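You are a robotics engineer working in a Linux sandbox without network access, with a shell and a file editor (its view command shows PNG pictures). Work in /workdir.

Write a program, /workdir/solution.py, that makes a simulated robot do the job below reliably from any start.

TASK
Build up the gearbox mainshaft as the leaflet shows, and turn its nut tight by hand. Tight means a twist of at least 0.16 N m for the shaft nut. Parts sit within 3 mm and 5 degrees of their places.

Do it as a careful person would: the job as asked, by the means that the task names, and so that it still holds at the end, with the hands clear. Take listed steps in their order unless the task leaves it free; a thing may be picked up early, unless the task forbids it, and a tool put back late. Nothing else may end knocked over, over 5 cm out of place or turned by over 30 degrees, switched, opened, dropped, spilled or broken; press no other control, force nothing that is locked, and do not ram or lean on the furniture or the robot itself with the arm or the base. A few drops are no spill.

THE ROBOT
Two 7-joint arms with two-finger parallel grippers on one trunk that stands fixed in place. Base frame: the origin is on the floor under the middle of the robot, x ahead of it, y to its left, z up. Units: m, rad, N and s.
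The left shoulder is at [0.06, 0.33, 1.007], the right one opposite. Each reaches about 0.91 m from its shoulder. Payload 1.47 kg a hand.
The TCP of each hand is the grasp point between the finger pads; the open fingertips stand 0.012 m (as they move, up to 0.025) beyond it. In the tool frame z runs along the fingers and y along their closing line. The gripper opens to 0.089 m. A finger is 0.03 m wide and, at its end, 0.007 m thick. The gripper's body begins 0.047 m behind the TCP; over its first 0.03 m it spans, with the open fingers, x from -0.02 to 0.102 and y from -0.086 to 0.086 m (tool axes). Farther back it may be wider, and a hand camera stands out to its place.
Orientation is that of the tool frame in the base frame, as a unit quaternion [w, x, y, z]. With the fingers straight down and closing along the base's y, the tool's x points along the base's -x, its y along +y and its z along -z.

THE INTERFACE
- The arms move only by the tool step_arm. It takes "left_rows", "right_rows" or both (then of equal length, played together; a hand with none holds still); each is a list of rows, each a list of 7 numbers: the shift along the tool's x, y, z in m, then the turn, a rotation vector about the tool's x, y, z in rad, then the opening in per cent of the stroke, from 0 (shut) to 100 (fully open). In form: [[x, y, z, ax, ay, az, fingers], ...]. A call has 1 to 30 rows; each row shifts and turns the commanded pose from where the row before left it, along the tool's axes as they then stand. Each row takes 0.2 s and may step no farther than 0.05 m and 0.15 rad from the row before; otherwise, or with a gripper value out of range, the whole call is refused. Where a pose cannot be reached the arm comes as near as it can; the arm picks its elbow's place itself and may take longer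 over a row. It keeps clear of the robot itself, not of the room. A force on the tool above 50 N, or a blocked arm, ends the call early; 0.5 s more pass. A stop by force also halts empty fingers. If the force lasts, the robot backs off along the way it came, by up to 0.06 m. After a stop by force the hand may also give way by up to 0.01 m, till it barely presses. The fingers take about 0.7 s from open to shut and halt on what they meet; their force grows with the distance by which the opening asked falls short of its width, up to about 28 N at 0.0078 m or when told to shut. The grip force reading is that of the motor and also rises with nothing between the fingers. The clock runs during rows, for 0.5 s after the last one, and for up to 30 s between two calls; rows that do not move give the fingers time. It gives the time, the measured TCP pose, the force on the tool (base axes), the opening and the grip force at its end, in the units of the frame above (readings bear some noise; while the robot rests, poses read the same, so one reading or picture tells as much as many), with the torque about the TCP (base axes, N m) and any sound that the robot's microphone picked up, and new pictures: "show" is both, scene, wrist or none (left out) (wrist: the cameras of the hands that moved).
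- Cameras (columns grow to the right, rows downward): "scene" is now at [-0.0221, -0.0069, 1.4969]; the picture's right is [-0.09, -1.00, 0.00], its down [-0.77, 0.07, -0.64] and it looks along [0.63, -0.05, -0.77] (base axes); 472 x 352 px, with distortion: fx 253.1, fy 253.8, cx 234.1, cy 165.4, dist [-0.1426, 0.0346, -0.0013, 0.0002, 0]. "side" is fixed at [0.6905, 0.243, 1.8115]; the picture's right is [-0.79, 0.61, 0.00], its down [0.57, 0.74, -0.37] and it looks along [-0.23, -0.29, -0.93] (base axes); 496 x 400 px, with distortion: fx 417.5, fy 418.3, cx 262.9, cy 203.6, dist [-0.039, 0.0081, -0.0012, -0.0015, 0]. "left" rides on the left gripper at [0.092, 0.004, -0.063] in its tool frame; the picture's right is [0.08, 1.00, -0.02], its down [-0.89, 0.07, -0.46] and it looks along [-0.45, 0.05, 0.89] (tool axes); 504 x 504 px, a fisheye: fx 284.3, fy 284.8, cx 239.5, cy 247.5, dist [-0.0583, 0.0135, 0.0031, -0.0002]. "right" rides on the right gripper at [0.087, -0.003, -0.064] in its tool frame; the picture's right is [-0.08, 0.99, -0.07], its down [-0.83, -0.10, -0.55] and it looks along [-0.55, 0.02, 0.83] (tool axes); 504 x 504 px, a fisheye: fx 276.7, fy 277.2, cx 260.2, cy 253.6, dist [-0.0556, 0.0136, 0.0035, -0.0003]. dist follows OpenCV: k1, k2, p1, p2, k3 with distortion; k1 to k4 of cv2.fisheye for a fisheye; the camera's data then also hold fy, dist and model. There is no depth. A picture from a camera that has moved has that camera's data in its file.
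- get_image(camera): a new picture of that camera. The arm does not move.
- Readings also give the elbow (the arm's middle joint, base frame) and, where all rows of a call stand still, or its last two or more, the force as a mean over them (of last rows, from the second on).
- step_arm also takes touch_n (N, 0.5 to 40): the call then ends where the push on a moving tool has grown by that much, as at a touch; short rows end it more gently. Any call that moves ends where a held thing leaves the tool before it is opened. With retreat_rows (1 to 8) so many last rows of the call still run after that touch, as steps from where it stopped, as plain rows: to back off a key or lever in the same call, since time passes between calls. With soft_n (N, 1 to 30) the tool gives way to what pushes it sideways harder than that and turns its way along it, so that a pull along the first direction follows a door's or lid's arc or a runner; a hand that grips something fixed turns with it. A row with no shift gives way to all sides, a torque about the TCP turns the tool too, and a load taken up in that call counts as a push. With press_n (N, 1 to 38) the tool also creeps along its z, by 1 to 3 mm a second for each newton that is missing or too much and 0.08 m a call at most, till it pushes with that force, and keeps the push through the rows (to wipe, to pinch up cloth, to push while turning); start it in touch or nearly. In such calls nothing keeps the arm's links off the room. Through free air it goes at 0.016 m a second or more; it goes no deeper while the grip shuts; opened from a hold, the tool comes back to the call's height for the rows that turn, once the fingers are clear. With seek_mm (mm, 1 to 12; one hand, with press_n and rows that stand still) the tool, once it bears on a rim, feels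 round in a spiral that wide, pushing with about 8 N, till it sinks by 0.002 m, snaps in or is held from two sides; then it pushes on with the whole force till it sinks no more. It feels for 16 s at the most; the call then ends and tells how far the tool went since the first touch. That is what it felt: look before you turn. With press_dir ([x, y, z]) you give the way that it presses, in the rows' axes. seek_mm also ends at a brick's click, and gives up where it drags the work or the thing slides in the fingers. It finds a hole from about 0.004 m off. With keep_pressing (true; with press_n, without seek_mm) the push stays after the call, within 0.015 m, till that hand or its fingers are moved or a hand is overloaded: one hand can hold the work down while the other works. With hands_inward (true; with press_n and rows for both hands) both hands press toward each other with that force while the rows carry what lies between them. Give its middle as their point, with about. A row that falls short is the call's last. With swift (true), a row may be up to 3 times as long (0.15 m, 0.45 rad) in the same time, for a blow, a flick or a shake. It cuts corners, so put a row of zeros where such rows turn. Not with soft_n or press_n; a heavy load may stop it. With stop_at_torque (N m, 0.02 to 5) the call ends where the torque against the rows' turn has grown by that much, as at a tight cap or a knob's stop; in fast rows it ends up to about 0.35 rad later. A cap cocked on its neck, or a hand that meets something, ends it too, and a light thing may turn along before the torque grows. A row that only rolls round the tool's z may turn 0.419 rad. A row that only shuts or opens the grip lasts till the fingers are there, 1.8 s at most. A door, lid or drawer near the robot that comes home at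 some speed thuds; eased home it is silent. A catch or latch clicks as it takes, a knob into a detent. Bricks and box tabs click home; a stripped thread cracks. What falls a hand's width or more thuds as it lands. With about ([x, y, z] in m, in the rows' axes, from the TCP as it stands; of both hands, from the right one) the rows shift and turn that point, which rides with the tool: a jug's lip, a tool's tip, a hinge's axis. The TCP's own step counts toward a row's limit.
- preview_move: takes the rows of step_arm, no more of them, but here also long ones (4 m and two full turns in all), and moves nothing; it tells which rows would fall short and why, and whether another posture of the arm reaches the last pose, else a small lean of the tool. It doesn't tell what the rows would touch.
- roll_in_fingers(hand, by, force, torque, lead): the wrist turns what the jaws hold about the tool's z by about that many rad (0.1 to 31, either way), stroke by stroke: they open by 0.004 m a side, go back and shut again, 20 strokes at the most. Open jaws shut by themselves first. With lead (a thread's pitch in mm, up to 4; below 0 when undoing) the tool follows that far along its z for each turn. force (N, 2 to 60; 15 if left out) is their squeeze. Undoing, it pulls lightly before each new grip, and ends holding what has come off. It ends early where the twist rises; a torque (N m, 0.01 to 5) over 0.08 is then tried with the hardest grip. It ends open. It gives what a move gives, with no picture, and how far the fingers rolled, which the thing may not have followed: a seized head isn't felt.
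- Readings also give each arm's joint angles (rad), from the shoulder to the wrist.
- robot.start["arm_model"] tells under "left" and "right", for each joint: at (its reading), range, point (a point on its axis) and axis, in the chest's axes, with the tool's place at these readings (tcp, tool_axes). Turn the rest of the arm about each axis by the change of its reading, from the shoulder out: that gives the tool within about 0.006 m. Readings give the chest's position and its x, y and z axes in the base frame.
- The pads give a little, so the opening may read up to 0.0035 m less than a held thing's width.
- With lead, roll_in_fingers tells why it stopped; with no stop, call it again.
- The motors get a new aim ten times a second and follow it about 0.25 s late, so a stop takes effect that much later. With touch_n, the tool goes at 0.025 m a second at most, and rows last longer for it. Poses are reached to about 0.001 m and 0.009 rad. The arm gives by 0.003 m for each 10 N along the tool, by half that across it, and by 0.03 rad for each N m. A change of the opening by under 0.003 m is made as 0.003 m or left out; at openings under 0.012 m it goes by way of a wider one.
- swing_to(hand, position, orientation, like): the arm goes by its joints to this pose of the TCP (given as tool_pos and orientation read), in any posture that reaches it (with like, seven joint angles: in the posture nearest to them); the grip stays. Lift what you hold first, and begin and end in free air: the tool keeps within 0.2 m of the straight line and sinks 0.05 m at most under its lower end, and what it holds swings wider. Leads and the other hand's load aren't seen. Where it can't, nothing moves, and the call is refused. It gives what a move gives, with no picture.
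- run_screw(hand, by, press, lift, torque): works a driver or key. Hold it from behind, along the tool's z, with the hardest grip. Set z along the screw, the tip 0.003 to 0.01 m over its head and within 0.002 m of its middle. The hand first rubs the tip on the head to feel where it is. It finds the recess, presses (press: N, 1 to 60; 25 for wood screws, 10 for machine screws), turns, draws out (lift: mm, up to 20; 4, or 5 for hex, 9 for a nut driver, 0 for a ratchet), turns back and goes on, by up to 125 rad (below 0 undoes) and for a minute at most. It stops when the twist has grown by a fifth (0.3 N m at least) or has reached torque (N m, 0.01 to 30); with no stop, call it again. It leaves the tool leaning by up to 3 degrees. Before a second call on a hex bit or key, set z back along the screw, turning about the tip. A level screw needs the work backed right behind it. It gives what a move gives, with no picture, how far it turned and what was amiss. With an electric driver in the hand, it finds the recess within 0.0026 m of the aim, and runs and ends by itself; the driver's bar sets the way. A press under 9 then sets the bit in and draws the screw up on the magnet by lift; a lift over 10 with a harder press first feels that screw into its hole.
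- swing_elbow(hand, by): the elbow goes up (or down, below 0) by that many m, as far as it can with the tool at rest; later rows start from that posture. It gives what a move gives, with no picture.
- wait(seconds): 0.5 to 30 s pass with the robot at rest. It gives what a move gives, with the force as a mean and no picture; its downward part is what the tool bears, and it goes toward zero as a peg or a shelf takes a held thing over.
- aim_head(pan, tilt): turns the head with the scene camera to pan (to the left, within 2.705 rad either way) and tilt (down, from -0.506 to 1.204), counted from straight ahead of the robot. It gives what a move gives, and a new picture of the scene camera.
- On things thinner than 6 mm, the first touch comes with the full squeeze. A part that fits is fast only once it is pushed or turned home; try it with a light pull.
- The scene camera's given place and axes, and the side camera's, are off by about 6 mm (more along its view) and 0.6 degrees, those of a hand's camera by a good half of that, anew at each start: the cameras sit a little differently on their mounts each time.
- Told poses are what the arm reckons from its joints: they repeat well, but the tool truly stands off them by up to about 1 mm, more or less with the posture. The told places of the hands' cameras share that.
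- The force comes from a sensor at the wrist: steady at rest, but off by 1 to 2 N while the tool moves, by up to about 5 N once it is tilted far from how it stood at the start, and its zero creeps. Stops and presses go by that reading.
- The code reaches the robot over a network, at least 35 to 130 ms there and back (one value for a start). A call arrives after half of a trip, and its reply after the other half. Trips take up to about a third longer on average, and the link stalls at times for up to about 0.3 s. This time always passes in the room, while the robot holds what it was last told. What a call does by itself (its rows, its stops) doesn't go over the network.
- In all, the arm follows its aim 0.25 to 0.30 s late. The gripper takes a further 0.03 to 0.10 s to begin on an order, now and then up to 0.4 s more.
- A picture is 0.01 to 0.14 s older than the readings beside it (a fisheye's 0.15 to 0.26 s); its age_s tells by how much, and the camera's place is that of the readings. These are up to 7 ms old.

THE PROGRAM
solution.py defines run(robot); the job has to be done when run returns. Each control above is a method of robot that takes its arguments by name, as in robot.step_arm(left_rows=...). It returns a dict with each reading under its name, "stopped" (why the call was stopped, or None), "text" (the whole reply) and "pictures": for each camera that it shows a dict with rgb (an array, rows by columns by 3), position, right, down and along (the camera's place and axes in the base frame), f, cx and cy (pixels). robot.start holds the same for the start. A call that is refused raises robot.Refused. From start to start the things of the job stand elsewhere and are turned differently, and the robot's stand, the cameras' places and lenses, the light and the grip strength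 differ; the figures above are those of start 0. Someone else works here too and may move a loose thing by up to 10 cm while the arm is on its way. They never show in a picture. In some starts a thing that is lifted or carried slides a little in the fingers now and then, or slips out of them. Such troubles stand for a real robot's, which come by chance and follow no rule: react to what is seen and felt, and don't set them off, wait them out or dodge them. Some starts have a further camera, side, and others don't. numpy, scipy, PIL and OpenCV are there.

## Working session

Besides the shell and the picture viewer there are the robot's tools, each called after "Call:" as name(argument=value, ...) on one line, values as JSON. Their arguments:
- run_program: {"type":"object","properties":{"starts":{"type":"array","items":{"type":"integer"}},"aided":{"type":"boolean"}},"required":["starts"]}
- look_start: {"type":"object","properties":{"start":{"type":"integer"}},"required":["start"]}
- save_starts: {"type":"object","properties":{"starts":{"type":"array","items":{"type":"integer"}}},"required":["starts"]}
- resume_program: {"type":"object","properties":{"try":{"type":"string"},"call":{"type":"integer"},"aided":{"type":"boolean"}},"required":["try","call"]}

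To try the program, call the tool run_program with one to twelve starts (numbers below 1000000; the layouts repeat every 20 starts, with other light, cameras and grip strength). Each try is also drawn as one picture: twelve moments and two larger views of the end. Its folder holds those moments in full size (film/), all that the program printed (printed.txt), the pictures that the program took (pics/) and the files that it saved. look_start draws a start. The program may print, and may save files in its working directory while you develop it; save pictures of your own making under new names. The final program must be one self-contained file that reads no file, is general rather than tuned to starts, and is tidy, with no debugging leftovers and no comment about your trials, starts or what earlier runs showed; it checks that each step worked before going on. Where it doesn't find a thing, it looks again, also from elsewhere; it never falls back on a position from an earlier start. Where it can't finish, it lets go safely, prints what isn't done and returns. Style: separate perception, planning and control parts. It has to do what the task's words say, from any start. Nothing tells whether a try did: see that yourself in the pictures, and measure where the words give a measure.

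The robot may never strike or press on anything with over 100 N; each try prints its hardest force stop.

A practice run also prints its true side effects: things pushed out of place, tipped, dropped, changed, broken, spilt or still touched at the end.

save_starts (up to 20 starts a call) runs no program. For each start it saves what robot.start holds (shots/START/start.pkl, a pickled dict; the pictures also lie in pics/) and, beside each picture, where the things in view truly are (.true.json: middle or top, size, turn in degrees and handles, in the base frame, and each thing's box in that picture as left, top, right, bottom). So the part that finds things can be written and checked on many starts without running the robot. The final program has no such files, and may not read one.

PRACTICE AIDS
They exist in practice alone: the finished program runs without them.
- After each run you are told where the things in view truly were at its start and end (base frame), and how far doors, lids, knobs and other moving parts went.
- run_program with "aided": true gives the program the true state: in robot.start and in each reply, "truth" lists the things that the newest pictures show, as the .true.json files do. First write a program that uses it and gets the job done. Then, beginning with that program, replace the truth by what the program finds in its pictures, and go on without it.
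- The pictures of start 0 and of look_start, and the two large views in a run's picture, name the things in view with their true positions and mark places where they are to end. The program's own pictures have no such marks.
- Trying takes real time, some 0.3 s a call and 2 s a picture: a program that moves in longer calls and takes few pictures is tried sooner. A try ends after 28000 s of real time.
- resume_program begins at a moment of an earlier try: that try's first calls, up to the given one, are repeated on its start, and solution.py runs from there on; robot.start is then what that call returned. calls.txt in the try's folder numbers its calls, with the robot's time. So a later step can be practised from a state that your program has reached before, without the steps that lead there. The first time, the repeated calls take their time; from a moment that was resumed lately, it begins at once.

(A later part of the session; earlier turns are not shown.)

Call:
run_program(starts=[2,3,6,16,101,108,112,119], aided=true)

```text
start 2: the program ran to its end; ended at 369 s after 175 calls; force stops 0; side effects: none; picture: runs/022_start2/film.png
truly, at the start (base frame, m): large bearing middle [0.413, 0.243, 0.75], turned -164.0 degrees; large gear middle [0.504, 0.253, 0.755], turned 167.0 degrees; synchro hub middle [0.564, -0.009, 0.754], turned -38.0 degrees; medium gear middle [0.373, 0.354, 0.753], turned 113.0 degrees; bronze spacer middle [0.556, -0.277, 0.748], turned 110.0 degrees; small gear middle [0.51, -0.099, 0.749], turned 103.0 degrees; small bearing middle [0.422, 0.067, 0.748], turned -116.0 degrees; synchro ring middle [0.434, -0.024, 0.746], turned 61.0 degrees; synchro ring middle [0.45, 0.357, 0.746], turned -53.0 degrees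; shaft nut middle [0.628, -0.179, 0.749], turned 132.0 degrees
truly, at the end (base frame, m): large bearing middle [0.458, -0.196, 0.767], turned -180.0 degrees; large gear middle [0.503, -0.028, 0.755], turned -39.0 degrees; synchro hub middle [0.573, -0.008, 0.754], turned -31.0 degrees; medium gear middle [0.447, 0.14, 0.757], turned -1.0 degrees; bronze spacer middle [0.415, 0.062, 0.76], turned -180.0 degrees; small gear middle [0.51, -0.099, 0.749], turned 103.0 degrees; small bearing middle [0.422, 0.067, 0.748], turned -116.0 degrees; synchro ring middle [0.426, -0.021, 0.746], turned 62.0 degrees; synchro ring middle [0.45, 0.357, 0.746], turned -53.0 degrees; shaft nut middle [0.436, 0.363, 0.757], turned -2.0 degrees

start 3: the program ran to its end; ended at 388 s after 179 calls; force stops 0; side effects: none; picture: runs/022_start3/film.png
truly, at the start (base frame, m): large bearing middle [0.596, 0.321, 0.751], turned 146.0 degrees; large gear middle [0.662, 0.003, 0.756], turned 103.0 degrees; synchro hub middle [0.633, 0.217, 0.756], turned -44.0 degrees; medium gear middle [0.722, -0.208, 0.754], turned -123.0 degrees; bronze spacer middle [0.682, -0.094, 0.749], turned 64.0 degrees; small gear middle [0.735, 0.449, 0.75], turned 147.0 degrees; small bearing middle [0.488, 0.218, 0.749], turned -77.0 degrees; synchro ring middle [0.52, 0.024, 0.747], turned -46.0 degrees; synchro ring middle [0.549, -0.196, 0.747], turned -68.0 degrees; shaft nut middle [0.529, 0.385, 0.75], turned 160.0 degrees
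truly, at the end (base frame, m): large bearing middle [0.596, 0.321, 0.751], turned 146.0 degrees; large gear middle [0.633, -0.058, 0.782], turned 0.0 degrees; synchro hub middle [0.633, 0.217, 0.756], turned -44.0 degrees; medium gear middle [0.658, 0.042, 0.759], turned -101.0 degrees; bronze spacer middle [0.534, -0.222, 0.755], turned 53.0 degrees; small gear middle [0.507, 0.148, 0.766], turned 130.0 degrees; small bearing middle [0.575, -0.17, 0.754], turned -167.0 degrees; synchro ring middle [0.52, 0.024, 0.747], turned -46.0 degrees; synchro ring middle [0.549, -0.196, 0.747], turned -68.0 degrees; shaft nut middle [0.594, 0.172, 0.755], turned 133.0 degrees

start 6: the program ran to its end; ended at 362 s after 181 calls; force stops 0; side effects: none; picture: runs/022_start6/film.png
truly, at the start (base frame, m): large bearing middle [0.578, 0.357, 0.745], turned -43.0 degrees; large gear middle [0.643, -0.075, 0.75], turned -112.0 degrees; synchro hub middle [0.569, 0.185, 0.75], turned 47.0 degrees; medium gear middle [0.557, -0.139, 0.749], turned -34.0 degrees; bronze spacer middle [0.691, -0.292, 0.744], turned -158.0 degrees; small gear middle [0.635, 0.014, 0.745], turned -163.0 degrees; small bearing middle [0.5, 0.306, 0.744], turned 84.0 degrees; synchro ring middle [0.691, -0.173, 0.742], turned -145.0 degrees; synchro ring middle [0.461, 0.439, 0.742], turned 152.0 degrees; shaft nut middle [0.463, 0.156, 0.744], turned 79.0 degrees
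truly, at the end (base frame, m): large bearing middle [0.459, 0.17, 0.768], turned -64.0 degrees; large gear middle [0.643, -0.075, 0.75], turned -112.0 degrees; synchro hub middle [0.56, 0.227, 0.766], turned 140.0 degrees; medium gear middle [0.557, -0.139, 0.749], turned -34.0 degrees; bronze spacer middle [0.467, 0.186, 0.75], turned -170.0 degrees; small gear middle [0.67, 0.048, 0.75], turned -151.0 degrees; small bearing middle [0.479, 0.294, 0.758], turned 151.0 degrees; synchro ring middle [0.443, 0.125, 0.749], turned -123.0 degrees; synchro ring middle [0.461, 0.439, 0.742], turned 152.0 degrees; shaft nut middle [0.463, 0.156, 0.744], turned 79.0 degrees

start 16: the program ran to its end; ended at 362 s after 172 calls; force stops 0; side effects: none; picture: runs/022_start16/film.png
truly, at the start (base frame, m): large bearing middle [0.444, -0.483, 0.742], turned 141.0 degrees; large gear middle [0.595, -0.039, 0.748], turned -81.0 degrees; synchro hub middle [0.47, -0.254, 0.747], turned -115.0 degrees; medium gear middle [0.606, 0.063, 0.746], turned -61.0 degrees; bronze spacer middle [0.713, 0.127, 0.741], turned 97.0 degrees; small gear middle [0.556, -0.211, 0.742], turned 79.0 degrees; small bearing middle [0.517, -0.397, 0.741], turned -116.0 degrees; synchro ring middle [0.456, -0.01, 0.739], turned -115.0 degrees; synchro ring middle [0.657, -0.507, 0.739], turned -134.0 degrees; shaft nut middle [0.492, 0.124, 0.742], turned 120.0 degrees
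truly, at the end (base frame, m): large bearing middle [0.444, -0.483, 0.742], turned 141.0 degrees; large gear middle [0.552, 0.152, 0.772], turned 156.0 degrees; synchro hub middle [0.47, -0.254, 0.747], turned -115.0 degrees; medium gear middle [0.606, 0.063, 0.746], turned -61.0 degrees; bronze spacer middle [0.523, 0.11, 0.741], turned 46.0 degrees; small gear middle [0.556, -0.211, 0.742], turned 79.0 degrees; small bearing middle [0.631, 0.029, 0.752], turned -61.0 degrees; synchro ring middle [0.43, -0.097, 0.739], turned -116.0 degrees; synchro ring middle [0.556, -0.22, 0.752], turned -94.0 degrees; shaft nut middle [0.619, -0.201, 0.746], turned 88.0 degrees

start 101: the program ran to its end; ended at 345 s after 171 calls; force stops 0; side effects: gs bearing small on the floor; gs bearing small was dropped, not set down; gs bearing large was dropped, not set down; picture: runs/022_start101/film.png
truly, at the start (base frame, m): large bearing middle [0.44, -0.05, 0.741], turned 3.0 degrees; large gear middle [0.394, 0.3, 0.746], turned -90.0 degrees; synchro hub middle [0.525, -0.081, 0.745], turned 73.0 degrees; medium gear middle [0.641, -0.226, 0.744], turned 98.0 degrees; bronze spacer middle [0.412, 0.03, 0.739], turned 150.0 degrees; small gear middle [0.551, 0.165, 0.74], turned -56.0 degrees; small bearing middle [0.472, -0.211, 0.739], turned -127.0 degrees; synchro ring middle [0.631, -0.028, 0.737], turned 11.0 degrees; synchro ring middle [0.566, 0.405, 0.737], turned 176.0 degrees; shaft nut middle [0.489, 0.267, 0.74], turned 173.0 degrees
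truly, at the end (base frame, m): large bearing middle [0.641, 0.081, 0.741], turned 175.0 degrees; large gear middle [0.394, 0.3, 0.746], turned -90.0 degrees; synchro hub middle [0.628, -0.024, 0.752], turned 83.0 degrees; medium gear middle [0.636, -0.283, 0.744], turned 98.0 degrees; bronze spacer middle [0.473, -0.08, 0.75], turned -170.0 degrees; small gear middle [0.551, 0.165, 0.74], turned -56.0 degrees; small bearing middle [0.257, 0.118, -0.001], turned -148.0 degrees; synchro ring middle [0.631, -0.028, 0.737], turned 11.0 degrees; synchro ring middle [0.659, -0.065, 0.749], turned -172.0 degrees; shaft nut middle [0.489, 0.267, 0.74], turned 173.0 degrees

start 108: the program ran to its end; ended at 346 s after 167 calls; force stops 0; side effects: none; picture: runs/022_start108/film.png
truly, at the start (base frame, m): large bearing middle [0.372, 0.117, 0.75], turned 85.0 degrees; large gear middle [0.609, -0.044, 0.755], turned -103.0 degrees; synchro hub middle [0.405, 0.339, 0.754], turned 165.0 degrees; medium gear middle [0.444, -0.056, 0.753], turned -168.0 degrees; bronze spacer middle [0.435, 0.129, 0.748], turned 139.0 degrees; small gear middle [0.568, -0.13, 0.749], turned -60.0 degrees; small bearing middle [0.45, -0.284, 0.748], turned 19.0 degrees; synchro ring middle [0.641, -0.335, 0.746], turned 34.0 degrees; synchro ring middle [0.608, -0.188, 0.746], turned 173.0 degrees; shaft nut middle [0.533, 0.156, 0.749], turned 159.0 degrees
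truly, at the end (base frame, m): large bearing middle [0.379, 0.118, 0.75], turned 78.0 degrees; large gear middle [0.456, -0.038, 0.776], turned -122.0 degrees; synchro hub middle [0.595, 0.042, 0.767], turned 104.0 degrees; medium gear middle [0.444, -0.056, 0.753], turned -168.0 degrees; bronze spacer middle [0.435, 0.129, 0.748], turned 139.0 degrees; small gear middle [0.542, -0.191, 0.765], turned -150.0 degrees; small bearing middle [0.45, -0.284, 0.748], turned 19.0 degrees; synchro ring middle [0.641, -0.335, 0.746], turned 34.0 degrees; synchro ring middle [0.591, 0.057, 0.751], turned 94.0 degrees; shaft nut middle [0.529, 0.255, 0.749], turned 160.0 degrees

start 112: the program ran to its end; ended at 327 s after 165 calls; force stops 0; side effects: none; picture: runs/022_start112/film.png
truly, at the start (base frame, m): large bearing middle [0.485, 0.162, 0.755], turned -98.0 degrees; large gear middle [0.368, -0.238, 0.76], turned -63.0 degrees; synchro hub middle [0.544, -0.397, 0.76], turned 85.0 degrees; medium gear middle [0.363, 0.004, 0.758], turned 90.0 degrees; bronze spacer middle [0.445, 0.033, 0.754], turned -56.0 degrees; small gear middle [0.518, 0.081, 0.755], turned 72.0 degrees; small bearing middle [0.377, -0.066, 0.754], turned 54.0 degrees; synchro ring middle [0.554, -0.176, 0.752], turned 110.0 degrees; synchro ring middle [0.704, 0.192, 0.752], turned 109.0 degrees; shaft nut middle [0.449, -0.322, 0.754], turned -138.0 degrees
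truly, at the end (base frame, m):

start 119: the program ran to its end; ended at 363 s after 178 calls; force stops 0; side effects: none; picture: runs/022_start119/film.png
truly, at the start (base frame, m): large bearing middle [0.41, -0.103, 0.747], turned 149.0 degrees; large gear middle [0.612, -0.141, 0.752], turned 75.0 degrees; synchro hub middle [0.362, -0.044, 0.752], turned -140.0 degrees; medium gear middle [0.627, -0.28, 0.75], turned -57.0 degrees; bronze spacer middle [0.469, 0.096, 0.745], turned 134.0 degrees; small gear middle [0.541, -0.253, 0.746], turned -170.0 degrees; small bearing middle [0.346, 0.068, 0.745], turned 18.0 degrees; synchro ring middle [0.432, 0.021, 0.743], turned -73.0 degrees; synchro ring middle [0.375, 0.328, 0.743], turned -82.0 degrees; shaft nut middle [0.465, 0.207, 0.746], turned 113.0 degrees
truly, at the end (base frame, m): large bearing middle [0.41, -0.103, 0.747], turned 149.0 degrees; large gear middle [0.601, -0.067, 0.758], turned 84.0 degrees; synchro hub middle [0.362, -0.044, 0.752], turned -140.0 degrees; medium gear middle [0.627, -0.28, 0.75], turned -57.0 degrees; bronze spacer middle [0.48, 0.186, 0.753], turned -174.0 degrees; small gear middle [0.633, -0.296, 0.768], turned -170.0 degrees; small bearing middle [0.563, 0.048, 0.752], turned -37.0 degrees; synchro ring middle [0.512, -0.18, 0.765], turned -180.0 degrees; synchro ring middle [0.354, 0.199, 0.765], turned 140.0 degrees; shaft nut middle [0.465, 0.207, 0.746], turned 113.0 degrees
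```

```bash
cd /workdir && ls . src dev runs | head -200 && wc -l src/* && cat build.sh
```

```text
.:
build.sh
dev
m.png
pics
runs
shots
solution.py
src
start0

dev:
S.py
a.png
b.png
b_camera_with_sift.txt
ba.py
base.py
cache_012_start2.pkl
cache_013_start0.pkl
cache_013_start15.pkl
cache_013_start16.pkl
cache_013_start18.pkl
cache_013_start4.pkl
cache_013_start6.pkl
cache_014_start101.pkl
cache_014_start103.pkl
cache_014_start105.pkl
cache_014_start107.pkl
cache_014_start108.pkl
cache_014_start109.pkl
cache_014_start110.pkl
cache_014_start111.pkl
cache_014_start112.pkl
cache_014_start113.pkl
cache_014_start114.pkl
cache_014_start117.pkl
cache_016_start108.pkl
cache_016_start112.pkl
cache_016_start113.pkl
cache_016_start114.pkl
cache_016_start119.pkl
cal0_left.npy
cal0_right.npy
calls.py
conf.pkl
data.py
debug.py
e1.py
e2.py
e3.py
e4.py
ed.py
ef.py
ev.py
hough.pkl
j1.py
j2.py
j3.py
kin.py
mont.py
o.png
pm.py
r1.py
res.pkl
scenes0.png
scenes1.png
src_backup_016
st.py
stage1.py
stage2.py
stands.pkl
sum.py
t1.py
t10.py
t11.py
t12.py
t13.py
t14.py
t15.py
t16.py
t17.py
t18.py
t19.py
t2.py
t20.py
t21.py
t22.py
t23.py
t24.py
t25.py
t26.py
t27.py
t28.py
t29.py
t3.py
t30.py
t31.py
t32.py
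t33.py
t34.py
t35.py
t36.py
t37.py
t38.py
t39.py
t4.py
t5.py
t6.py
t7.py
t8.py
t9.py
tr.py
viz.py

runs:
002_start0
004_start0
005_start0
006_start0
007_start0
008_start0
009_start0
009_start1
010_start0
010_start2
010_start3
011_start2
012_start2
013_start0
013_start15
013_start16
013_start18
013_start4
013_start6
014_start101
014_start103
014_start105
014_start107
014_start108
014_start109
014_start110
014_start111
014_start112
014_start113
014_start114
014_start117
015_start101
015_start105
016_start101
016_start103
016_start107
016_start108
016_start109
016_start110
016_start111
016_start112
016_start113
016_start114
016_start117
016_start119
017_start0
017_start4
018_start0
018_start15
018_start18
018_start4
019_start200
019_start201
019_start202
019_start203
019_start204
019_start205
019_start206
019_start207
019_start209
019_start210
019_start211
019_start217
020_start205
021_start202
022_start101
022_start108
022_start112
022_start119
022_start16
022_start2
022_start3
022_start6

src:
a_model.py
a_shapes.py
b_camera.py
c_fit.py
d_find.py
e_cal.py
m_plan.py
p_control.py
x_job.py
  106 src/a_model.py
  192 src/a_shapes.py
  166 src/b_camera.py
   65 src/c_fit.py
   95 src/d_find.py
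   30 src/e_cal.py
  254 src/m_plan.py
  152 src/p_control.py
  246 src/x_job.py
 1306 total
#!/bin/bash
# usage: build.sh [extra files]  (with extras: a practice build that keeps the #D lines)
cd /workdir
if [ $# -gt 0 ]; then cat src/[a-y]*.py "$@" > solution.py; else cat src/[a-y]*.py | grep -v '#D$' > solution.py; fi
python -c "import ast;ast.parse(open('solution.py').read())"
```

```bash
cd /workdir && cat src/x_job.py
```

```text
# ======================================================================================
# The job
# ======================================================================================

TIGHT = 0.26            # N m, with a margin over the 0.16 that count as tight
SEATED = 2.5 * MM       # a part that rests no higher than this over its seat is home
ATTEMPTS = 10           # moves that one part may take
OVER_BENCH = ((0.05, 0.40, 0.5, 0.0), (-0.08, 0.36, 0.5, 0.0), (-0.06, 0.20, 0.5, 0.0))
OVER_SHAFT = ((0.0, 0.0, 0.5, 0.45), (0.0, 0.0, 1.2, 0.2), (0.0, 0.0, 1.9, 0.0))
ELSEWHERE = ((-0.05, 0.50, 1.2, 0.0), (0.10, 0.36, 1.9, 0.0), (-0.14, 0.25, 1.5, 0.0), (-0.14, 0.05, 1.2, 0.0))


class Job:
    def __init__(self, robot):
        self.robot = robot
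        self.hands = {side: Hand(robot, side) for side in SIDES}
        self.bench = None
        self.offsets = {}

    @property
    def cruise(self):
        return self.bench.height + CRUISE

    def tour(self, plate, stations):
        """Each hand's pictures from the stations: (x, y) from the stand, twist and lean."""
        views = {side: [] for side in SIDES}
        for side, hand in self.hands.items():
            for x, y, twist, lean in stations:
                spot = plate.outer([x, y * SIDES[side], CRUISE])
                hand.head_for(vantage(hand.arm, hand.joints, hand.aim, spot, twist, lean))
                views[side].append(hand.look())
            hand.go_home()
        return views

    def measure(self, plate):
        """Survey the bench round the plate, true up the cameras by it, and map it."""
        seen = self.tour(plate.at_height(BENCH_HEIGHT), OVER_BENCH + OVER_SHAFT)
        views = sum(seen.values(), [])
        rough = find_bench(views, plate.at)
        if rough:
            for side, hand in self.hands.items():
                hand.lens = turn_lens(hand.lens, seen[side], rough)
                for view in seen[side]:
                    view.correct(hand.lens)
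            self.bench = find_bench(views, plate.at) or rough
            self.offsets = {side: shaft_offset(seen[side][-len(OVER_SHAFT):], self.bench) for side in SIDES}
            print("shaft", self.bench.shaft.at * 1e3, self.bench.shaft.scale, {s: o * 1e3 for s, o in self.offsets.items()}, len(self.bench.loose))  #D
        return views

    def explore(self):
        """Find the stand and the parts."""
        views = [View(self.robot.start["pictures"]["scene"]), *(hand.view() for hand in self.hands.values())]
        for hand in self.hands.values():
            hand.go_home()
        for pan in (0.0, 0.4, -0.4, 0.0):
            near = spot_stand(views)
            plate = None if near is None else find_plate(views, near)
            if plate:
                views = self.measure(plate)
            if self.bench:
                break
            views.append(View(self.robot.aim_head(pan=pan, tilt=0.9)["pictures"]["scene"]))
        else:
            raise Stuck("the stand was not found")
        if len(self.bench.loose) < len(LEAFLET_ORDER):
            self.take_stock()

    def take_stock(self):
        """Find the wanted parts anew, from more places if one is missing."""
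        bench = self.bench
        views = sum(self.tour(bench.plate, OVER_BENCH + OVER_SHAFT).values(), [])
        bench.loose = find_loose(views, bench)
        if [part.shape.upright for part in bench.loose].count(bench.wanted[0]) < bench.wanted.count(bench.wanted[0]):
            bench.loose += find_threaded([view for view in views if apart(view.tool.at, bench.shaft.at) < 0.1], bench)
        if len(bench.loose) < len(bench.wanted):
            views += sum(self.tour(bench.plate, ELSEWHERE).values(), [])
            bench.loose = find_loose(views, bench) + list(filter(bench.on_shaft, bench.loose))
        print("stock", len(bench.loose), "of", len(bench.wanted))  #D

    def choose(self):
        """The next part and how to move it; one that is on the shaft already goes first."""
        bench, arms = self.bench, [hand.arm for hand in self.hands.values()]
        parts = [part for part in bench.loose if part.shape.upright is bench.wanted[0]]
        plans = [(part, plan_step(arms, bench, part)) for part in list(filter(bench.on_shaft, parts)) or parts]
        plans = [(part, carry) for part, carry in plans if carry]
        if not plans:
            raise Trouble("it is out of reach" if parts else "it was not found")
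        return min(plans, key=lambda plan: plan[1].cost)

    def approach(self, hand, part, pose_for):
        """Close in on a part with looks on the way; gives it as this hand sees it."""
        part, views = part.moved(Pose(self.offsets[hand.side])), []
        hand.asked_opening = 2 * part.radius + SPARE
        hand.travel(pose_for(part).at_height(self.cruise))
        for rise, reach in ((0.09, 9 * MM), (0.035, 0.0)):
            hand.go_straight(pose_for(part).shifted(rise * UP))
            views.append(hand.look())
            old = part  #D
            part = fit(part, views, (MM, MM, 0.0), reach=reach, screens=self.bench.built, blurs=FINE)[0]
            again, rating = identify(part, views[-1:], self.bench)
            report("near", hand, part, (part.at - old.at) * 1e3, "like", rating, apart(again.at, part.at) * 1e3)  #D
            if rating < 0.2 or apart(again.at, part.at) > 6 * MM:
                raise Trouble("it is no longer where it was")
        hand.go_straight(pose_for(part).at_height(hand.aim.at[2]))
        return part

    def pick(self, hand, part, stance):
        """Grip a part; gives it as it is held, in the tool's axes."""
        pose_for = functools.partial(grasp, heading=stance.heading, lean=stance.lean)
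        part = self.approach(hand, part, pose_for)
        hand.feel_down(pose_for(part).at[2], stride=5 * MM)
        if hand.pose.at[2] > pose_for(part).at[2] + 3 * MM:
            raise Trouble("the fingers met something")
        hand.grip(2 * part.radius)
        report("shut", hand, part, "w", (hand.opening - 2 * part.radius) * 1e3, inhand(hand, part))  #D
        held = part.moved(hand.pose.inverse())
        return held.moved(Pose(held.at * [0, -1, 0]))

    def bring(self, hand, goal):
        """Lift what is held clear of everything, and come down onto the goal."""
        hand.go_straight(hand.aim.at_height(self.cruise))
        hand.travel(goal.at_height(self.cruise))
        hand.go_straight(goal, 0.015)

    def thread(self, hand, shape, height):
        """Lower the held part along the shaft; gives how far over that TCP height it came to rest."""
        hanging, stalls = hand.force, 0
        for _ in range(16):
            before = hand.pose.at[2]
            if not hand.feel_down(height - 7 * MM):
                raise Trouble("it met no seat")
            gap, push = hand.pose.at[2] - height, hand.force - hanging
            print("      gap %.1f" % (gap * 1e3), "F", push)  #D
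            if gap > 1.5 * MM and before - hand.pose.at[2] > MM:
                hand.go_straight(hand.aim.shifted(push * [1, 1, 0] * 0.17 * MM))
                continue
            if gap > 1.5 * MM or shape is RING:
                hand.seek()
                print("      seek %.1f" % ((hand.pose.at[2] - height) * 1e3), "F", hand.force - hanging)  #D
            stalled = before - hand.pose.at[2] < 2 * MM
            if shape is not NUT and (stalled or hand.pose.at[2] - height < 2 * SEATED):
                hand.wiggle(self.bench.shaft.at)
                print("      wiggle %.1f" % ((hand.pose.at[2] - height) * 1e3), "F", hand.force - hanging)  #D
            stalls += stalled
            if hand.pose.at[2] - height < SEATED or stalls == 2:
                break
        return hand.pose.at[2] - height

    def tighten(self, hand, travel):
        """Run the nut that far down its thread, till the full twist turns it no more."""
        for _ in range(6):
            rolled, resisted = hand.screw(31.0, TIGHT)
            travel -= PITCH * rolled / (2 * np.pi)
            if resisted and rolled < 0.3:
                print("      nut travel left %.1f" % (travel * 1e3))  #D
                if travel < 3.5 * MM:
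                    return
                hand.screw(-31.0, 2 * TIGHT)
                raise Trouble("it stuck on its thread")
        raise Trouble("it did not get tight")

    def put_on(self, hand, held, carry):
        """Bring the held part over the shaft, seat it, let go and see that it sits."""
        bench, seat = self.bench, carry.target.moved(Pose(self.offsets[hand.side]))
        tool = setting(held, seat.at, carry.put.heading, carry.put.lean)
        if not bench.on_shaft(held.moved(hand.pose)):
            self.bring(hand, tool.shifted((bench.height + bench.shaft.height + 10 * MM - seat.at[2]) * UP))
            part = held.moved(hand.pose)  #D
            report("over", hand, part, inhand(hand, part), "shaft", overshaft(hand, part, bench, self.offsets[hand.side]))  #D
        gap = self.thread(hand, seat.shape, tool.at[2] + (THREAD if seat.shape is NUT else 0.0))
        print("    end", (hand.pose.at - tool.at) @ turn(carry.put.heading * UP) * 1e3)  #D
        if gap > 15 * MM:
            raise Trouble("it jammed on the shaft")
        if gap < SEATED and seat.shape is NUT:
            self.tighten(hand, THREAD + min(gap, 0.0))
        hand.open(2 * seat.radius + SPARE)
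        hand.go_straight(hand.aim.shifted(0.035 * UP))
        view = hand.look()
        part, support = fit(seat, [view], (0.0, 0.0, 2 * MM), tilt=0.03, screens=bench.built)
        report("seat", hand, seat, (part.at - seat.at) * 1e3, "tilt", np.degrees(part.tilt), support, likeness(part, view, support))  #D
        if gap >= SEATED or support < 0.2:
            raise Trouble("it may not be home")
        bench.stack.append(carry.target)

    def lay_down(self, hand, held, tool):
        """Set the held part on the bench with the tool at that pose."""
        self.bring(hand, tool.shifted(0.025 * UP))
        hand.feel_down(tool.at[2] - 3 * MM)
        hand.open(2 * held.radius + SPARE)

    def drag(self, hand, part, carry):
        """Draw a part to its target by a finger's corner in its bore."""
        pose_for = functools.partial(hook, heading=carry.pick.heading, lean=carry.pick.lean)
        part = self.approach(hand, part, pose_for)
        hand.open(0.0)
        if not hand.feel_down(pose_for(part).at[2] - 20 * MM, force=3.0):
            raise Trouble("the fingers did not find its bore")
        hand.sweep(hand.aim.shifted((carry.target.at - part.at) * [1, 1, 0]))

    def perform(self, part, carry):
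        """Make one planned move; however it ends, the hand is empty and at home afterwards."""
        bench, hand, held = self.bench, self.hands[carry.side], None
        print("=====", part.shape.name, carry.side, carry.pick.lean, round(carry.pick.heading, 2), round(carry.put.heading, 2), "cost %.2f" % carry.cost, "" if bench.on_shaft(carry.target) else "DRAG" if carry.dragged else "TOPPLE" if carry.put.lean == TOPPLE else "RELAY", "call", len(SPY.log))  #D
        try:
            bench.loose.remove(part)
            if carry.dragged:
                self.drag(hand, part, carry)
                return
            held = self.pick(hand, part, carry.pick)
            if bench.on_shaft(carry.target):
                self.put_on(hand, held, carry)
            else:
                self.lay_down(hand, held, setting(held, carry.target.at, carry.put.heading, carry.put.lean))
        except Trouble:
            if hand.holding and (tool := plan_rest(hand.arm, bench, held, carry.pick.lean)):
                self.lay_down(hand, held, tool)
            raise
        finally:
            if 0.0 < hand.asked_opening < 2 * part.radius:
                hand.open(2 * part.radius + SPARE)
            hand.withdraw(self.cruise)

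    def build(self):
        self.explore()
        attempts = collections.Counter()
        while self.bench.wanted:
            count, name = len(self.bench.stack), self.bench.wanted[0].name
            attempts[count] += 1
            if attempts[count] > ATTEMPTS:
                raise Stuck(f"the {name} could not be fitted")
            try:
                if attempts[count] > 1:
                    self.take_stock()
                self.perform(*self.choose())
            except Trouble as trouble:
                print(f"{name}: {trouble}; looking again")


def run(robot):
    job = Job(robot)
    try:
        job.build()
        print("The mainshaft is built up and its nut is tight.")
    except Stuck as trouble:
        wanted = job.bench.wanted if job.bench else LEAFLET_ORDER
        print(f"Stopped: {trouble}. Not done: {', '.join(shape.name for shape in wanted)}.")
```

```bash
cd /workdir && cat src/d_find.py
```

```text
def round_spots(views, bench):
    """Places on the bench that edges run round, as they do round a part's bore."""
    step = 2 * MM
    grid = bench.plate.outer(ground_plan([0.02, 0.0, 13 * MM], (0.27, 0.58), step))
    total, weights = 0.0, 1e-6
    for view in views:
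        weight = view.shows(grid, bench.built) / np.linalg.norm(grid - view.eye.at, axis=-1) ** 6
        weight = cv2.erode(weight, np.ones((5, 5)))
        slopes = doubled_slopes(view.colours(grid))
        total, weights = total + weight * slopes / (abs(slopes) + 0.15 ** 2), weights + weight
    around = ground_plan(step * np.array([0.5, 0.5, 0]), (11.5 * step,) * 2, step) @ [1j, 1, 0]
    kernel = np.exp(2j * np.angle(around)) * (abs(abs(around) - 14 * MM) < 7 * MM)
    roundness = sum(cv2.filter2D(part(total / weights), -1, part(kernel)) for part in (np.real, np.imag))
    roundness = cv2.GaussianBlur(roundness, (0, 0), 1.0) / np.count_nonzero(kernel)
    peaks = grid[(roundness == cv2.dilate(roundness, np.ones((15, 15)))) & (roundness > 0.19)]
    return [Pose(peak).at_height(bench.height) for peak in peaks
            if apart(peak, bench.leaflet).min() > 10 * MM and apart(peak, bench.shaft.at) > 35 * MM]


def likeness(part, view, support):
    """How much a fitted part looks like its kind, by edges, teeth and colour; 0.7 is usual."""
    shape = part.shape

    def along(radius, height, count):
        return view.colours(part.pose.outer(part.scale * circle(radius, height, count)[0]))

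    face = along((shape.bore + shape.drums[-1, 0]) / 2, shape.height, 24)
    around = along(shape.radius + 20 * MM, 0.0, 24)
    tint = np.median((face - np.median(around, 0)) @ [[0.75, 1], [-1, 0], [0.25, -1]], 0)
    off_colour = max(0.0, np.linalg.norm(np.clip(tint, -0.5, 0.6) - shape.tint) - 0.15)
    if shape.teeth:
        power = abs(np.fft.rfft(along(*shape.pitch_circle, 192).mean(1))) ** 2
        support = (support + power[shape.teeth - 1:shape.teeth + 2].sum() / (power[5:].sum() + 10)) / 2
    return support - off_colour


def identify(guess, views, bench):
    """The part fitted near its guessed place in the two best views, and its likeness there."""
    def size(view):
        return view.shows(guess.skin(), bench.built).mean() ** 2 / np.linalg.norm(view.eye.at - guess.at)

    ratings = []
    for view in sorted(views, key=size)[-2:]:
        part, support = fit(guess, [view], (MM, MM, 0), reach=18 * MM, screens=bench.built, blurs=FINE, samples=60)
        ratings.append((likeness(part, view, support), size(view) ** 2 + 1e-9))
    rating, weight = np.transpose(ratings)
    return part, np.average(rating, weights=weight)


def find_loose(views, bench):
    """The wanted parts that lie on the bench."""
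    def best_face(shape, spot):
        return max((identify(Thing(face, spot, bench.shaft.scale), views, bench) for face in faces(shape)),
                   key=lambda rated: rated[1])

    table = [[best_face(shape, spot) for shape in bench.wanted] for spot in round_spots(views, bench)]
    ratings = np.array([[rating for _, rating in row] for row in table]).reshape(-1, len(bench.wanted))
    pairs = zip(*linear_sum_assignment(np.maximum(ratings, ALIKE), maximize=True))
    return [table[spot][shape][0] for spot, shape in pairs if ratings[spot, shape] > ALIKE]


def find_threaded(views, bench):
    """The next part, if it sits anywhere on the shaft."""
    seat = bench.seated(bench.wanted[0])
    rises = np.arange(0.0, bench.height + bench.shaft.height - seat.at[2], 5 * MM)
    part, support = max((fit(replace(seat, pose=seat.pose.shifted(rise * UP)), views, (MM, MM, 2 * MM), tilt=0.03,
                             screens=bench.built) for rise in rises), key=lambda fitted: fitted[1])
    print("    threaded?", (part.at - seat.at) * 1e3, support, [round(likeness(part, view, support), 2) for view in views])  #D
    return [part] if max(likeness(part, view, support) for view in views) > ALIKE else []


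def find_bench(views, near):
    """The stand, the leaflet and the parts, at their true height and size; None if unclear."""
    plate = find_plate(views, near)
    if plate is None:
        return None
    shaft, support = fit(Thing(SHAFT, Pose(plate.at).at_height(BENCH_HEIGHT)), views, np.array([4, 4, 7]) * MM,
                         scale=0.02, blurs=(6, 6, 4, 4) + COARSE_TO_FINE, samples=300)
    plate = Pose(shaft.at, plate.axes)
    bench = Bench(plate, find_leaflet(views, plate), shaft)
    parts = [fit(part, views, (MM, MM, 2 * MM), screens=[shaft])[0] for part in find_loose(views, bench)]
    print("bench", shaft.at * 1e3, shaft.scale, support, np.array([p.at[2] for p in parts]) * 1e3)  #D
    if support < 0.2 or len(parts) < 3:
        return None
    height = np.median([part.at[2] for part in parts])
    shaft = fit(replace(shaft, pose=shaft.pose.at_height(height)), views, (MM, MM, 0), scale=0.01)[0]
    return Bench(Pose(shaft.at, plate.axes), bench.leaflet, shaft,
                 [Thing(part.shape, part.pose.at_height(height), shaft.scale) for part in parts])


def shaft_offset(views, bench):
    """How far off its known place one hand sees the shaft's end; each arm errs a little."""
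    return fit(replace(bench.shaft, shape=SHAFT_END), views, np.full(3, 1.5 * MM))[0].at - bench.shaft.at
```

```bash
cd /workdir && cat src/a_model.py src/a_shapes.py
```

```text
"""Builds up the gearbox mainshaft in the leaflet's order and turns its nut tight.

Sections: models (shapes of the parts, the stand and the hand), perception, planning,
control, and the job that ties them together.  Metres, radians and newtons throughout.
"""
import collections
import functools
import itertools
from dataclasses import dataclass, field, replace

import cv2
import numpy as np
from scipy.optimize import least_squares, linear_sum_assignment
from scipy.spatial import KDTree
from scipy.spatial.transform import Rotation

# ======================================================================================
# Models
# ======================================================================================

MM = 0.001
UP = np.array([0.0, 0.0, 1.0])
SIDES = {"left": 1.0, "right": -1.0}
BENCH_HEIGHT = 0.74     # only to begin the search; the true height is measured
STROKE = 0.089          # widest opening of a hand
PALM = 0.047            # from the TCP back to the gripper's body
PAD = 0.015             # half the width of a finger


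def turn(vector):
    return Rotation.from_rotvec(vector).as_matrix()


def turn_vector(matrix):
    return Rotation.from_matrix(matrix).as_rotvec()


def unit(vectors):
    return vectors / np.linalg.norm(vectors, axis=-1, keepdims=True)


def apart(a, b):
    """Distance in the ground plan."""
    return np.linalg.norm((np.asarray(a)[..., :2] - np.asarray(b)[..., :2]), axis=-1)


def attitude(heading, lean=0.0):
    """Tool axes with the fingers down, leaning toward the heading, the camera behind."""
    return turn(heading * UP) @ turn([0.0, -lean, 0.0]) @ np.diag([-1.0, 1.0, -1.0])


def finger_reach(opening):
    """How far the fingertips stand beyond the TCP; they swing on 55 mm links."""
    return np.sqrt(0.055 ** 2 - (opening / 2 - 0.009) ** 2) - 0.030


@dataclass(frozen=True, eq=False)
class Pose:
    at: np.ndarray
    axes: np.ndarray = field(default_factory=lambda: np.eye(3))

    def __matmul__(self, other):
        return Pose(self.outer(other.at), self.axes @ other.axes)

    def inverse(self):
        return Pose(-self.at @ self.axes, self.axes.T)

    def outer(self, points):
        return self.at + np.asarray(points) @ self.axes.T

    def inner(self, points):
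        return (np.asarray(points) - self.at) @ self.axes

    def shifted(self, by):
        return Pose(self.at + by, self.axes)

    def at_height(self, z):
        return self.shifted((z - self.at[2]) * UP)

    def steps_to(self, goal, stride, swing=0.14):
        """Evenly spaced poses on the straight way to the goal, ending with it."""
        way, twist = goal.at - self.at, turn_vector(self.axes.T @ goal.axes)
        count = int(max(np.linalg.norm(way) / stride, np.linalg.norm(twist) / swing)) + 1
        return [Pose(self.at + way * i / count, self.axes @ turn(twist * i / count))
                for i in range(1, count + 1)]


FINGER_EDGES = np.array([[(-14.1, 0, -33), (-14.1, 0, -5)], [(-11.5, 0, -1.7), (11.5, 0, -1.7)],
                         [(14.5, 3, -0.7), (14.5, 6.5, -0.7)], [(14.5, 7.8, -2), (14.5, 7.8, -15)],
                         [(9, 13, -17), (9, 13, -34)]]) * MM     # from the middle of a pad's end
CAMERA_BOXES = np.array([[(0.070, -0.022, -0.100), (0.103, 0.022, -0.058)],
                         [(0.030, -0.022, -0.150), (0.114, 0.022, -0.078)]])
FOREARM = np.array([(0, 0), (0, 60), (70, 50), (150, 0), (240, 0)]) * MM    # from the wrist along axes 5 and 6


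def hand_boxes(opening):
    """Lowest and highest corners, in tool axes, of boxes round fingers, links and body."""
    gap, tip = opening / 2, finger_reach(opening)
    boxes = [[(-0.020, -0.052, -0.075), (0.030, 0.052, -PALM)],
             [(-0.038, -0.052, -0.290), (0.038, 0.052, -0.075)]]
    for side in (1, -1):
        for thick, back, front in ((0.008, 0.012, 0.0), (0.015, 0.045, 0.012), (0.042, 0.09, 0.045)):
            boxes.append([(-PAD, side * gap, tip - back), (PAD, side * (gap + thick), tip - front)])
    return np.sort(np.array(boxes), axis=1)


def circle(radius, height, count):
    """Points and tangents of a level circle round the origin."""
    angle = np.arange(count) * 2 * np.pi / count
    outward = np.stack([np.cos(angle), np.sin(angle), 0 * angle], -1)
    return radius * outward + height * UP, np.cross(UP, outward)


STEEL, BRASS, RED, BLUE = (0.04, 0.16), (0.0, 0.55), (0.38, 0.6), (-0.07, -0.45)


class Shape:
    """A turned part, given in mm at nominal size with heights from its lower face.

    bore: radius of its hole.  hold: height of the fingertips when they grip it.
    drums: (radius, bottom, top) of the cylinders that make up its body.
    rims: (radius, height) of the circles that show as edges in a picture.
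    tint: redness and warmth of its top face against the bench.
    teeth: how many it has, and (radius, height) of the circle that runs through them.
    upright: for a part that lies on its wrong face, its shape the right way up.
    """

    def __init__(self, name, bore, hold, drums, rims, tint=STEEL, teeth=0, pitch_circle=(0, 0), upright=None):
        self.name, self.tint, self.teeth, self.upright = name, tint, teeth, upright or self
        self.bore, self.hold = bore * MM, hold * MM
        self.drums = np.array(drums, float) * MM
        self.rims, self.pitch_circle = np.array(rims) * MM, np.array(pitch_circle) * MM
        self.radius = self.drums[:, 0].max()
        self.height = self.drums[:, 2].max()

    def hides(self, points, eye, slack=1.0 * MM):
        """Which points the body covers for an eye, all in the shape's own frame."""
        rays = eye - points + 1e-12
        nearest = -(points * rays)[..., :2].sum(-1) / (rays ** 2)[..., :2].sum(-1)
        hidden = np.zeros(points.shape[:-1], bool)
        for radius, bottom, top in self.drums:
            ends = [(z - points[..., 2]) / rays[..., 2] for z in (bottom, top - slack)]
            enter, leave = np.clip(np.sort(ends, axis=0), 0.0, 1.0)
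            radii = [apart(points, -rays * t[..., None])
                     for t in (enter, leave, np.clip(nearest, enter, leave))]
            hidden |= ((leave > enter) & (np.min(radii, 0) < radius - slack)
                       & (np.max(radii, 0) > self.bore + slack))
        return hidden

    def outline(self, eye):
        """Points and tangents of the edges that an eye sees."""
        pieces = [circle(radius, height, 36) for radius, height in self.rims]
        if self.teeth:
            points, tangents = circle(*self.pitch_circle, 2 * self.teeth + 1)
            pieces.append((points, np.cross(tangents, UP)))
        across = unit(np.cross(UP, eye))
        for (radius, bottom, top), side in itertools.product(self.drums, (1, -1)):
            heights = np.arange(bottom + 2 * MM, top - MM, 3 * MM)[:, None]
            pieces.append((side * radius * across + heights * UP, UP + 0 * heights))
        points, tangents = (np.vstack(column) for column in zip(*pieces))
        seen = ~self.hides(points, eye)
        return points[seen], tangents[seen]


LARGE_BEARING = Shape("large bearing", 12, 1, [(25, 0, 14.45)],
                      [(12.2, 13.2), (15.8, 14.4), (21.3, 14.4), (25, 13.9), (25, 0.3)], RED)
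LARGE_GEAR = Shape("large gear", 12, 1, [(38, 0, 13.5), (24.5, 13.5, 21.5), (17, 21.5, 25.35)],
                   [(12.3, 23.8), (17.3, 25), (17.2, 21.8), (38.3, 0)], STEEL, 38, (36.7, 12.8))
RING = Shape("synchro ring", 17.7, 0.7, [(25, 2, 6), (23.5, 0, 7.95)],
             [(17.7, 6.8), (23.8, 7.4), (18.2, 0.7)], BRASS)
HUB = Shape("synchro hub", 12, 1.5,
            [(17, 0, 4), (28, 4, 7.5), (25, 7.5, 16.5), (28, 16.5, 20), (17, 20, 23.85)],
            [(12.1, 22.5), (17, 23.3), (16.8, 20.4), (28.2, 19.4), (27.6, 16.8), (27.6, 7.7), (27.4, 5)])
MEDIUM_GEAR = Shape("medium gear", 12, 7, [(17, 0, 4), (23, 4, 8), (27.7, 8, 21.45)],
                    [(12.1, 19.8), (13.2, 21.4)], STEEL, 28, (26.5, 20.9))
SPACER = Shape("bronze spacer", 12, 1.5, [(16.8, 0, 11.65)], [(12.3, 10), (16.8, 10.8), (16.9, 0), (12.1, 1)], BRASS)
SMALL_GEAR = Shape("small gear", 9.7, 1.5, [(22.3, 0, 13.55)], [(9.9, 12), (11, 13.5)], STEEL, 21, (21, 13.2))
SMALL_BEARING = Shape("small bearing", 9.7, 1.5, [(20.2, 0, 11.65)],
                      [(9.8, 10), (11.8, 11.7), (17.2, 11.6), (20.3, 10.6), (20.4, 0.3)], BLUE)
NUT = Shape("shaft nut", 9.5, 3, [(17, 0, 12.6)], [(9.8, 11), (9.5, 1), (17.2, 12)], STEEL, 8, (16.3, 12.4))
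UPTURNED = (
    Shape("large gear", 12, 10, [(17, 0, 3.85), (24.5, 3.85, 11.85), (38, 11.85, 25.35)],
          [(12.1, 23.7), (13.2, 25.3)], STEEL, 38, (36.7, 24.8), upright=LARGE_GEAR),
    Shape("medium gear", 12, 1, [(27.7, 0, 13.45), (23, 13.45, 17.45), (17, 17.45, 21.45)],
          [(12, 19.8), (16.3, 17), (23.6, 16.9)], STEEL, 28, (26.5, 12.9), upright=MEDIUM_GEAR))
SHAFT = Shape("shaft", 0, 0, [(28.5, 7, 23), (16, 23, 29.2), (11.8, 29.2, 121), (9.3, 121, 148), (9, 148, 161.3)],
              [(28.8, 23.5), (16.4, 27.2), (11.8, 28.5), (11.9, 120.8), (9.4, 124.5), (9.1, 147.7), (8.5, 161.2)])
SHAFT_END = Shape("shaft end", 0, 0, [(11.8, 100, 121), *SHAFT.drums[3:] / MM], SHAFT.rims[3:] / MM)
COLLAR = 29.2 * MM      # over the bench: the seat of the first part
BOSS = 3.9 * MM         # a synchro ring sinks this far over the boss of the part below it
THREAD = 6.3 * MM       # the nut meets its thread this far over its seat
PITCH = 1.5 * MM
PLATE = np.array([47, 58, 12]) * MM
LEAFLET_SLOPE = 0.945
LEAFLET_ORDER = (LARGE_BEARING, LARGE_GEAR, RING, HUB, RING, MEDIUM_GEAR, SPACER, SMALL_GEAR,
                 SMALL_BEARING, NUT)


def faces(shape):
    """The shapes in which a part can lie on the bench."""
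    return [shape, *(other for other in UPTURNED if other.upright is shape)]


@dataclass(frozen=True, eq=False)
class Thing:
    """A shape at its true size, with the pose of the middle of its lower face."""
    shape: Shape
    pose: Pose
    scale: float = 1.0

    @property
    def at(self):
        return self.pose.at

    @property
    def radius(self):
        return self.shape.radius * self.scale

    @property
    def height(self):
        return self.shape.height * self.scale

    @property
    def tilt(self):
        return np.arccos(np.clip(self.pose.axes[2, 2], -1.0, 1.0))

    @property
    def lowest(self):
        drums = self.shape.drums * self.scale
        return self.at[2] + (drums[:, 1:] * np.cos(self.tilt) - drums[:, :1] * np.sin(self.tilt)).min()

    def moved(self, by):
        return replace(self, pose=by @ self.pose)

    def hides(self, points, eye):
        return self.shape.hides(self.pose.inner(points) / self.scale, self.pose.inner(eye) / self.scale)

    def outline(self, eye):
        points, tangents = self.shape.outline(self.pose.inner(eye) / self.scale)
        return self.pose.outer(points * self.scale), tangents @ self.pose.axes.T

    def skin(self):
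        """Points all over its outer wall."""
        return self.pose.outer(self.scale * np.vstack(
            [circle(radius, height, int(radius / MM))[0] for radius, bottom, top in self.shape.drums
             for height in np.arange(top, bottom, -radius / 2)]))


@dataclass
class Bench:
    """What is known of the workplace."""
    plate: Pose
    leaflet: np.ndarray
    shaft: Thing
    loose: list = field(default_factory=list)
    stack: list = field(default_factory=list)

    @property
    def height(self):
        return self.shaft.at[2]

    @property
    def built(self):
        return [self.shaft, *self.stack]

    @property
    def wanted(self):
        """The shapes that have yet to go on, in their order."""
        return LEAFLET_ORDER[len(self.stack):]

    def on_shaft(self, part):
        return apart(part.at, self.shaft.at) < 8 * MM

    def seated(self, shape):
        """The shape as it would sit on top of the stack."""
        rise = COLLAR + sum(part.shape.height for part in self.stack if part.shape is not RING)
        rise -= BOSS if shape is RING else 0.0
        return Thing(shape, self.shaft.pose.shifted(rise * self.shaft.scale * UP), self.shaft.scale)

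    def obstacles(self, without=None):
        """Points on everything that stands up from the bench."""
        plate = PLATE * list(itertools.product(np.linspace(-1, 1, 17), np.linspace(-1, 1, 21), [1.0]))
        things = [thing for thing in self.built + self.loose if thing is not without]
        return np.vstack([self.plate.outer(plate), self.leaflet, *(t.skin() for t in things)])

    def _tall(self):
        return KDTree(np.vstack([self.shaft.skin(), self.leaflet]))

    def headroom(self, points):
        """How far points in the air are from the bench, the shaft and the leaflet."""
        return np.minimum(self._tall.query(points, distance_upper_bound=0.15)[0], points[..., 2] - self.height)

    def room(self, spots, part):
        """How far the part would stay from all else if it lay at each of the spots."""
        return KDTree(self.obstacles(without=part)[:, :2]).query(spots[..., :2])[0] - part.radius
```

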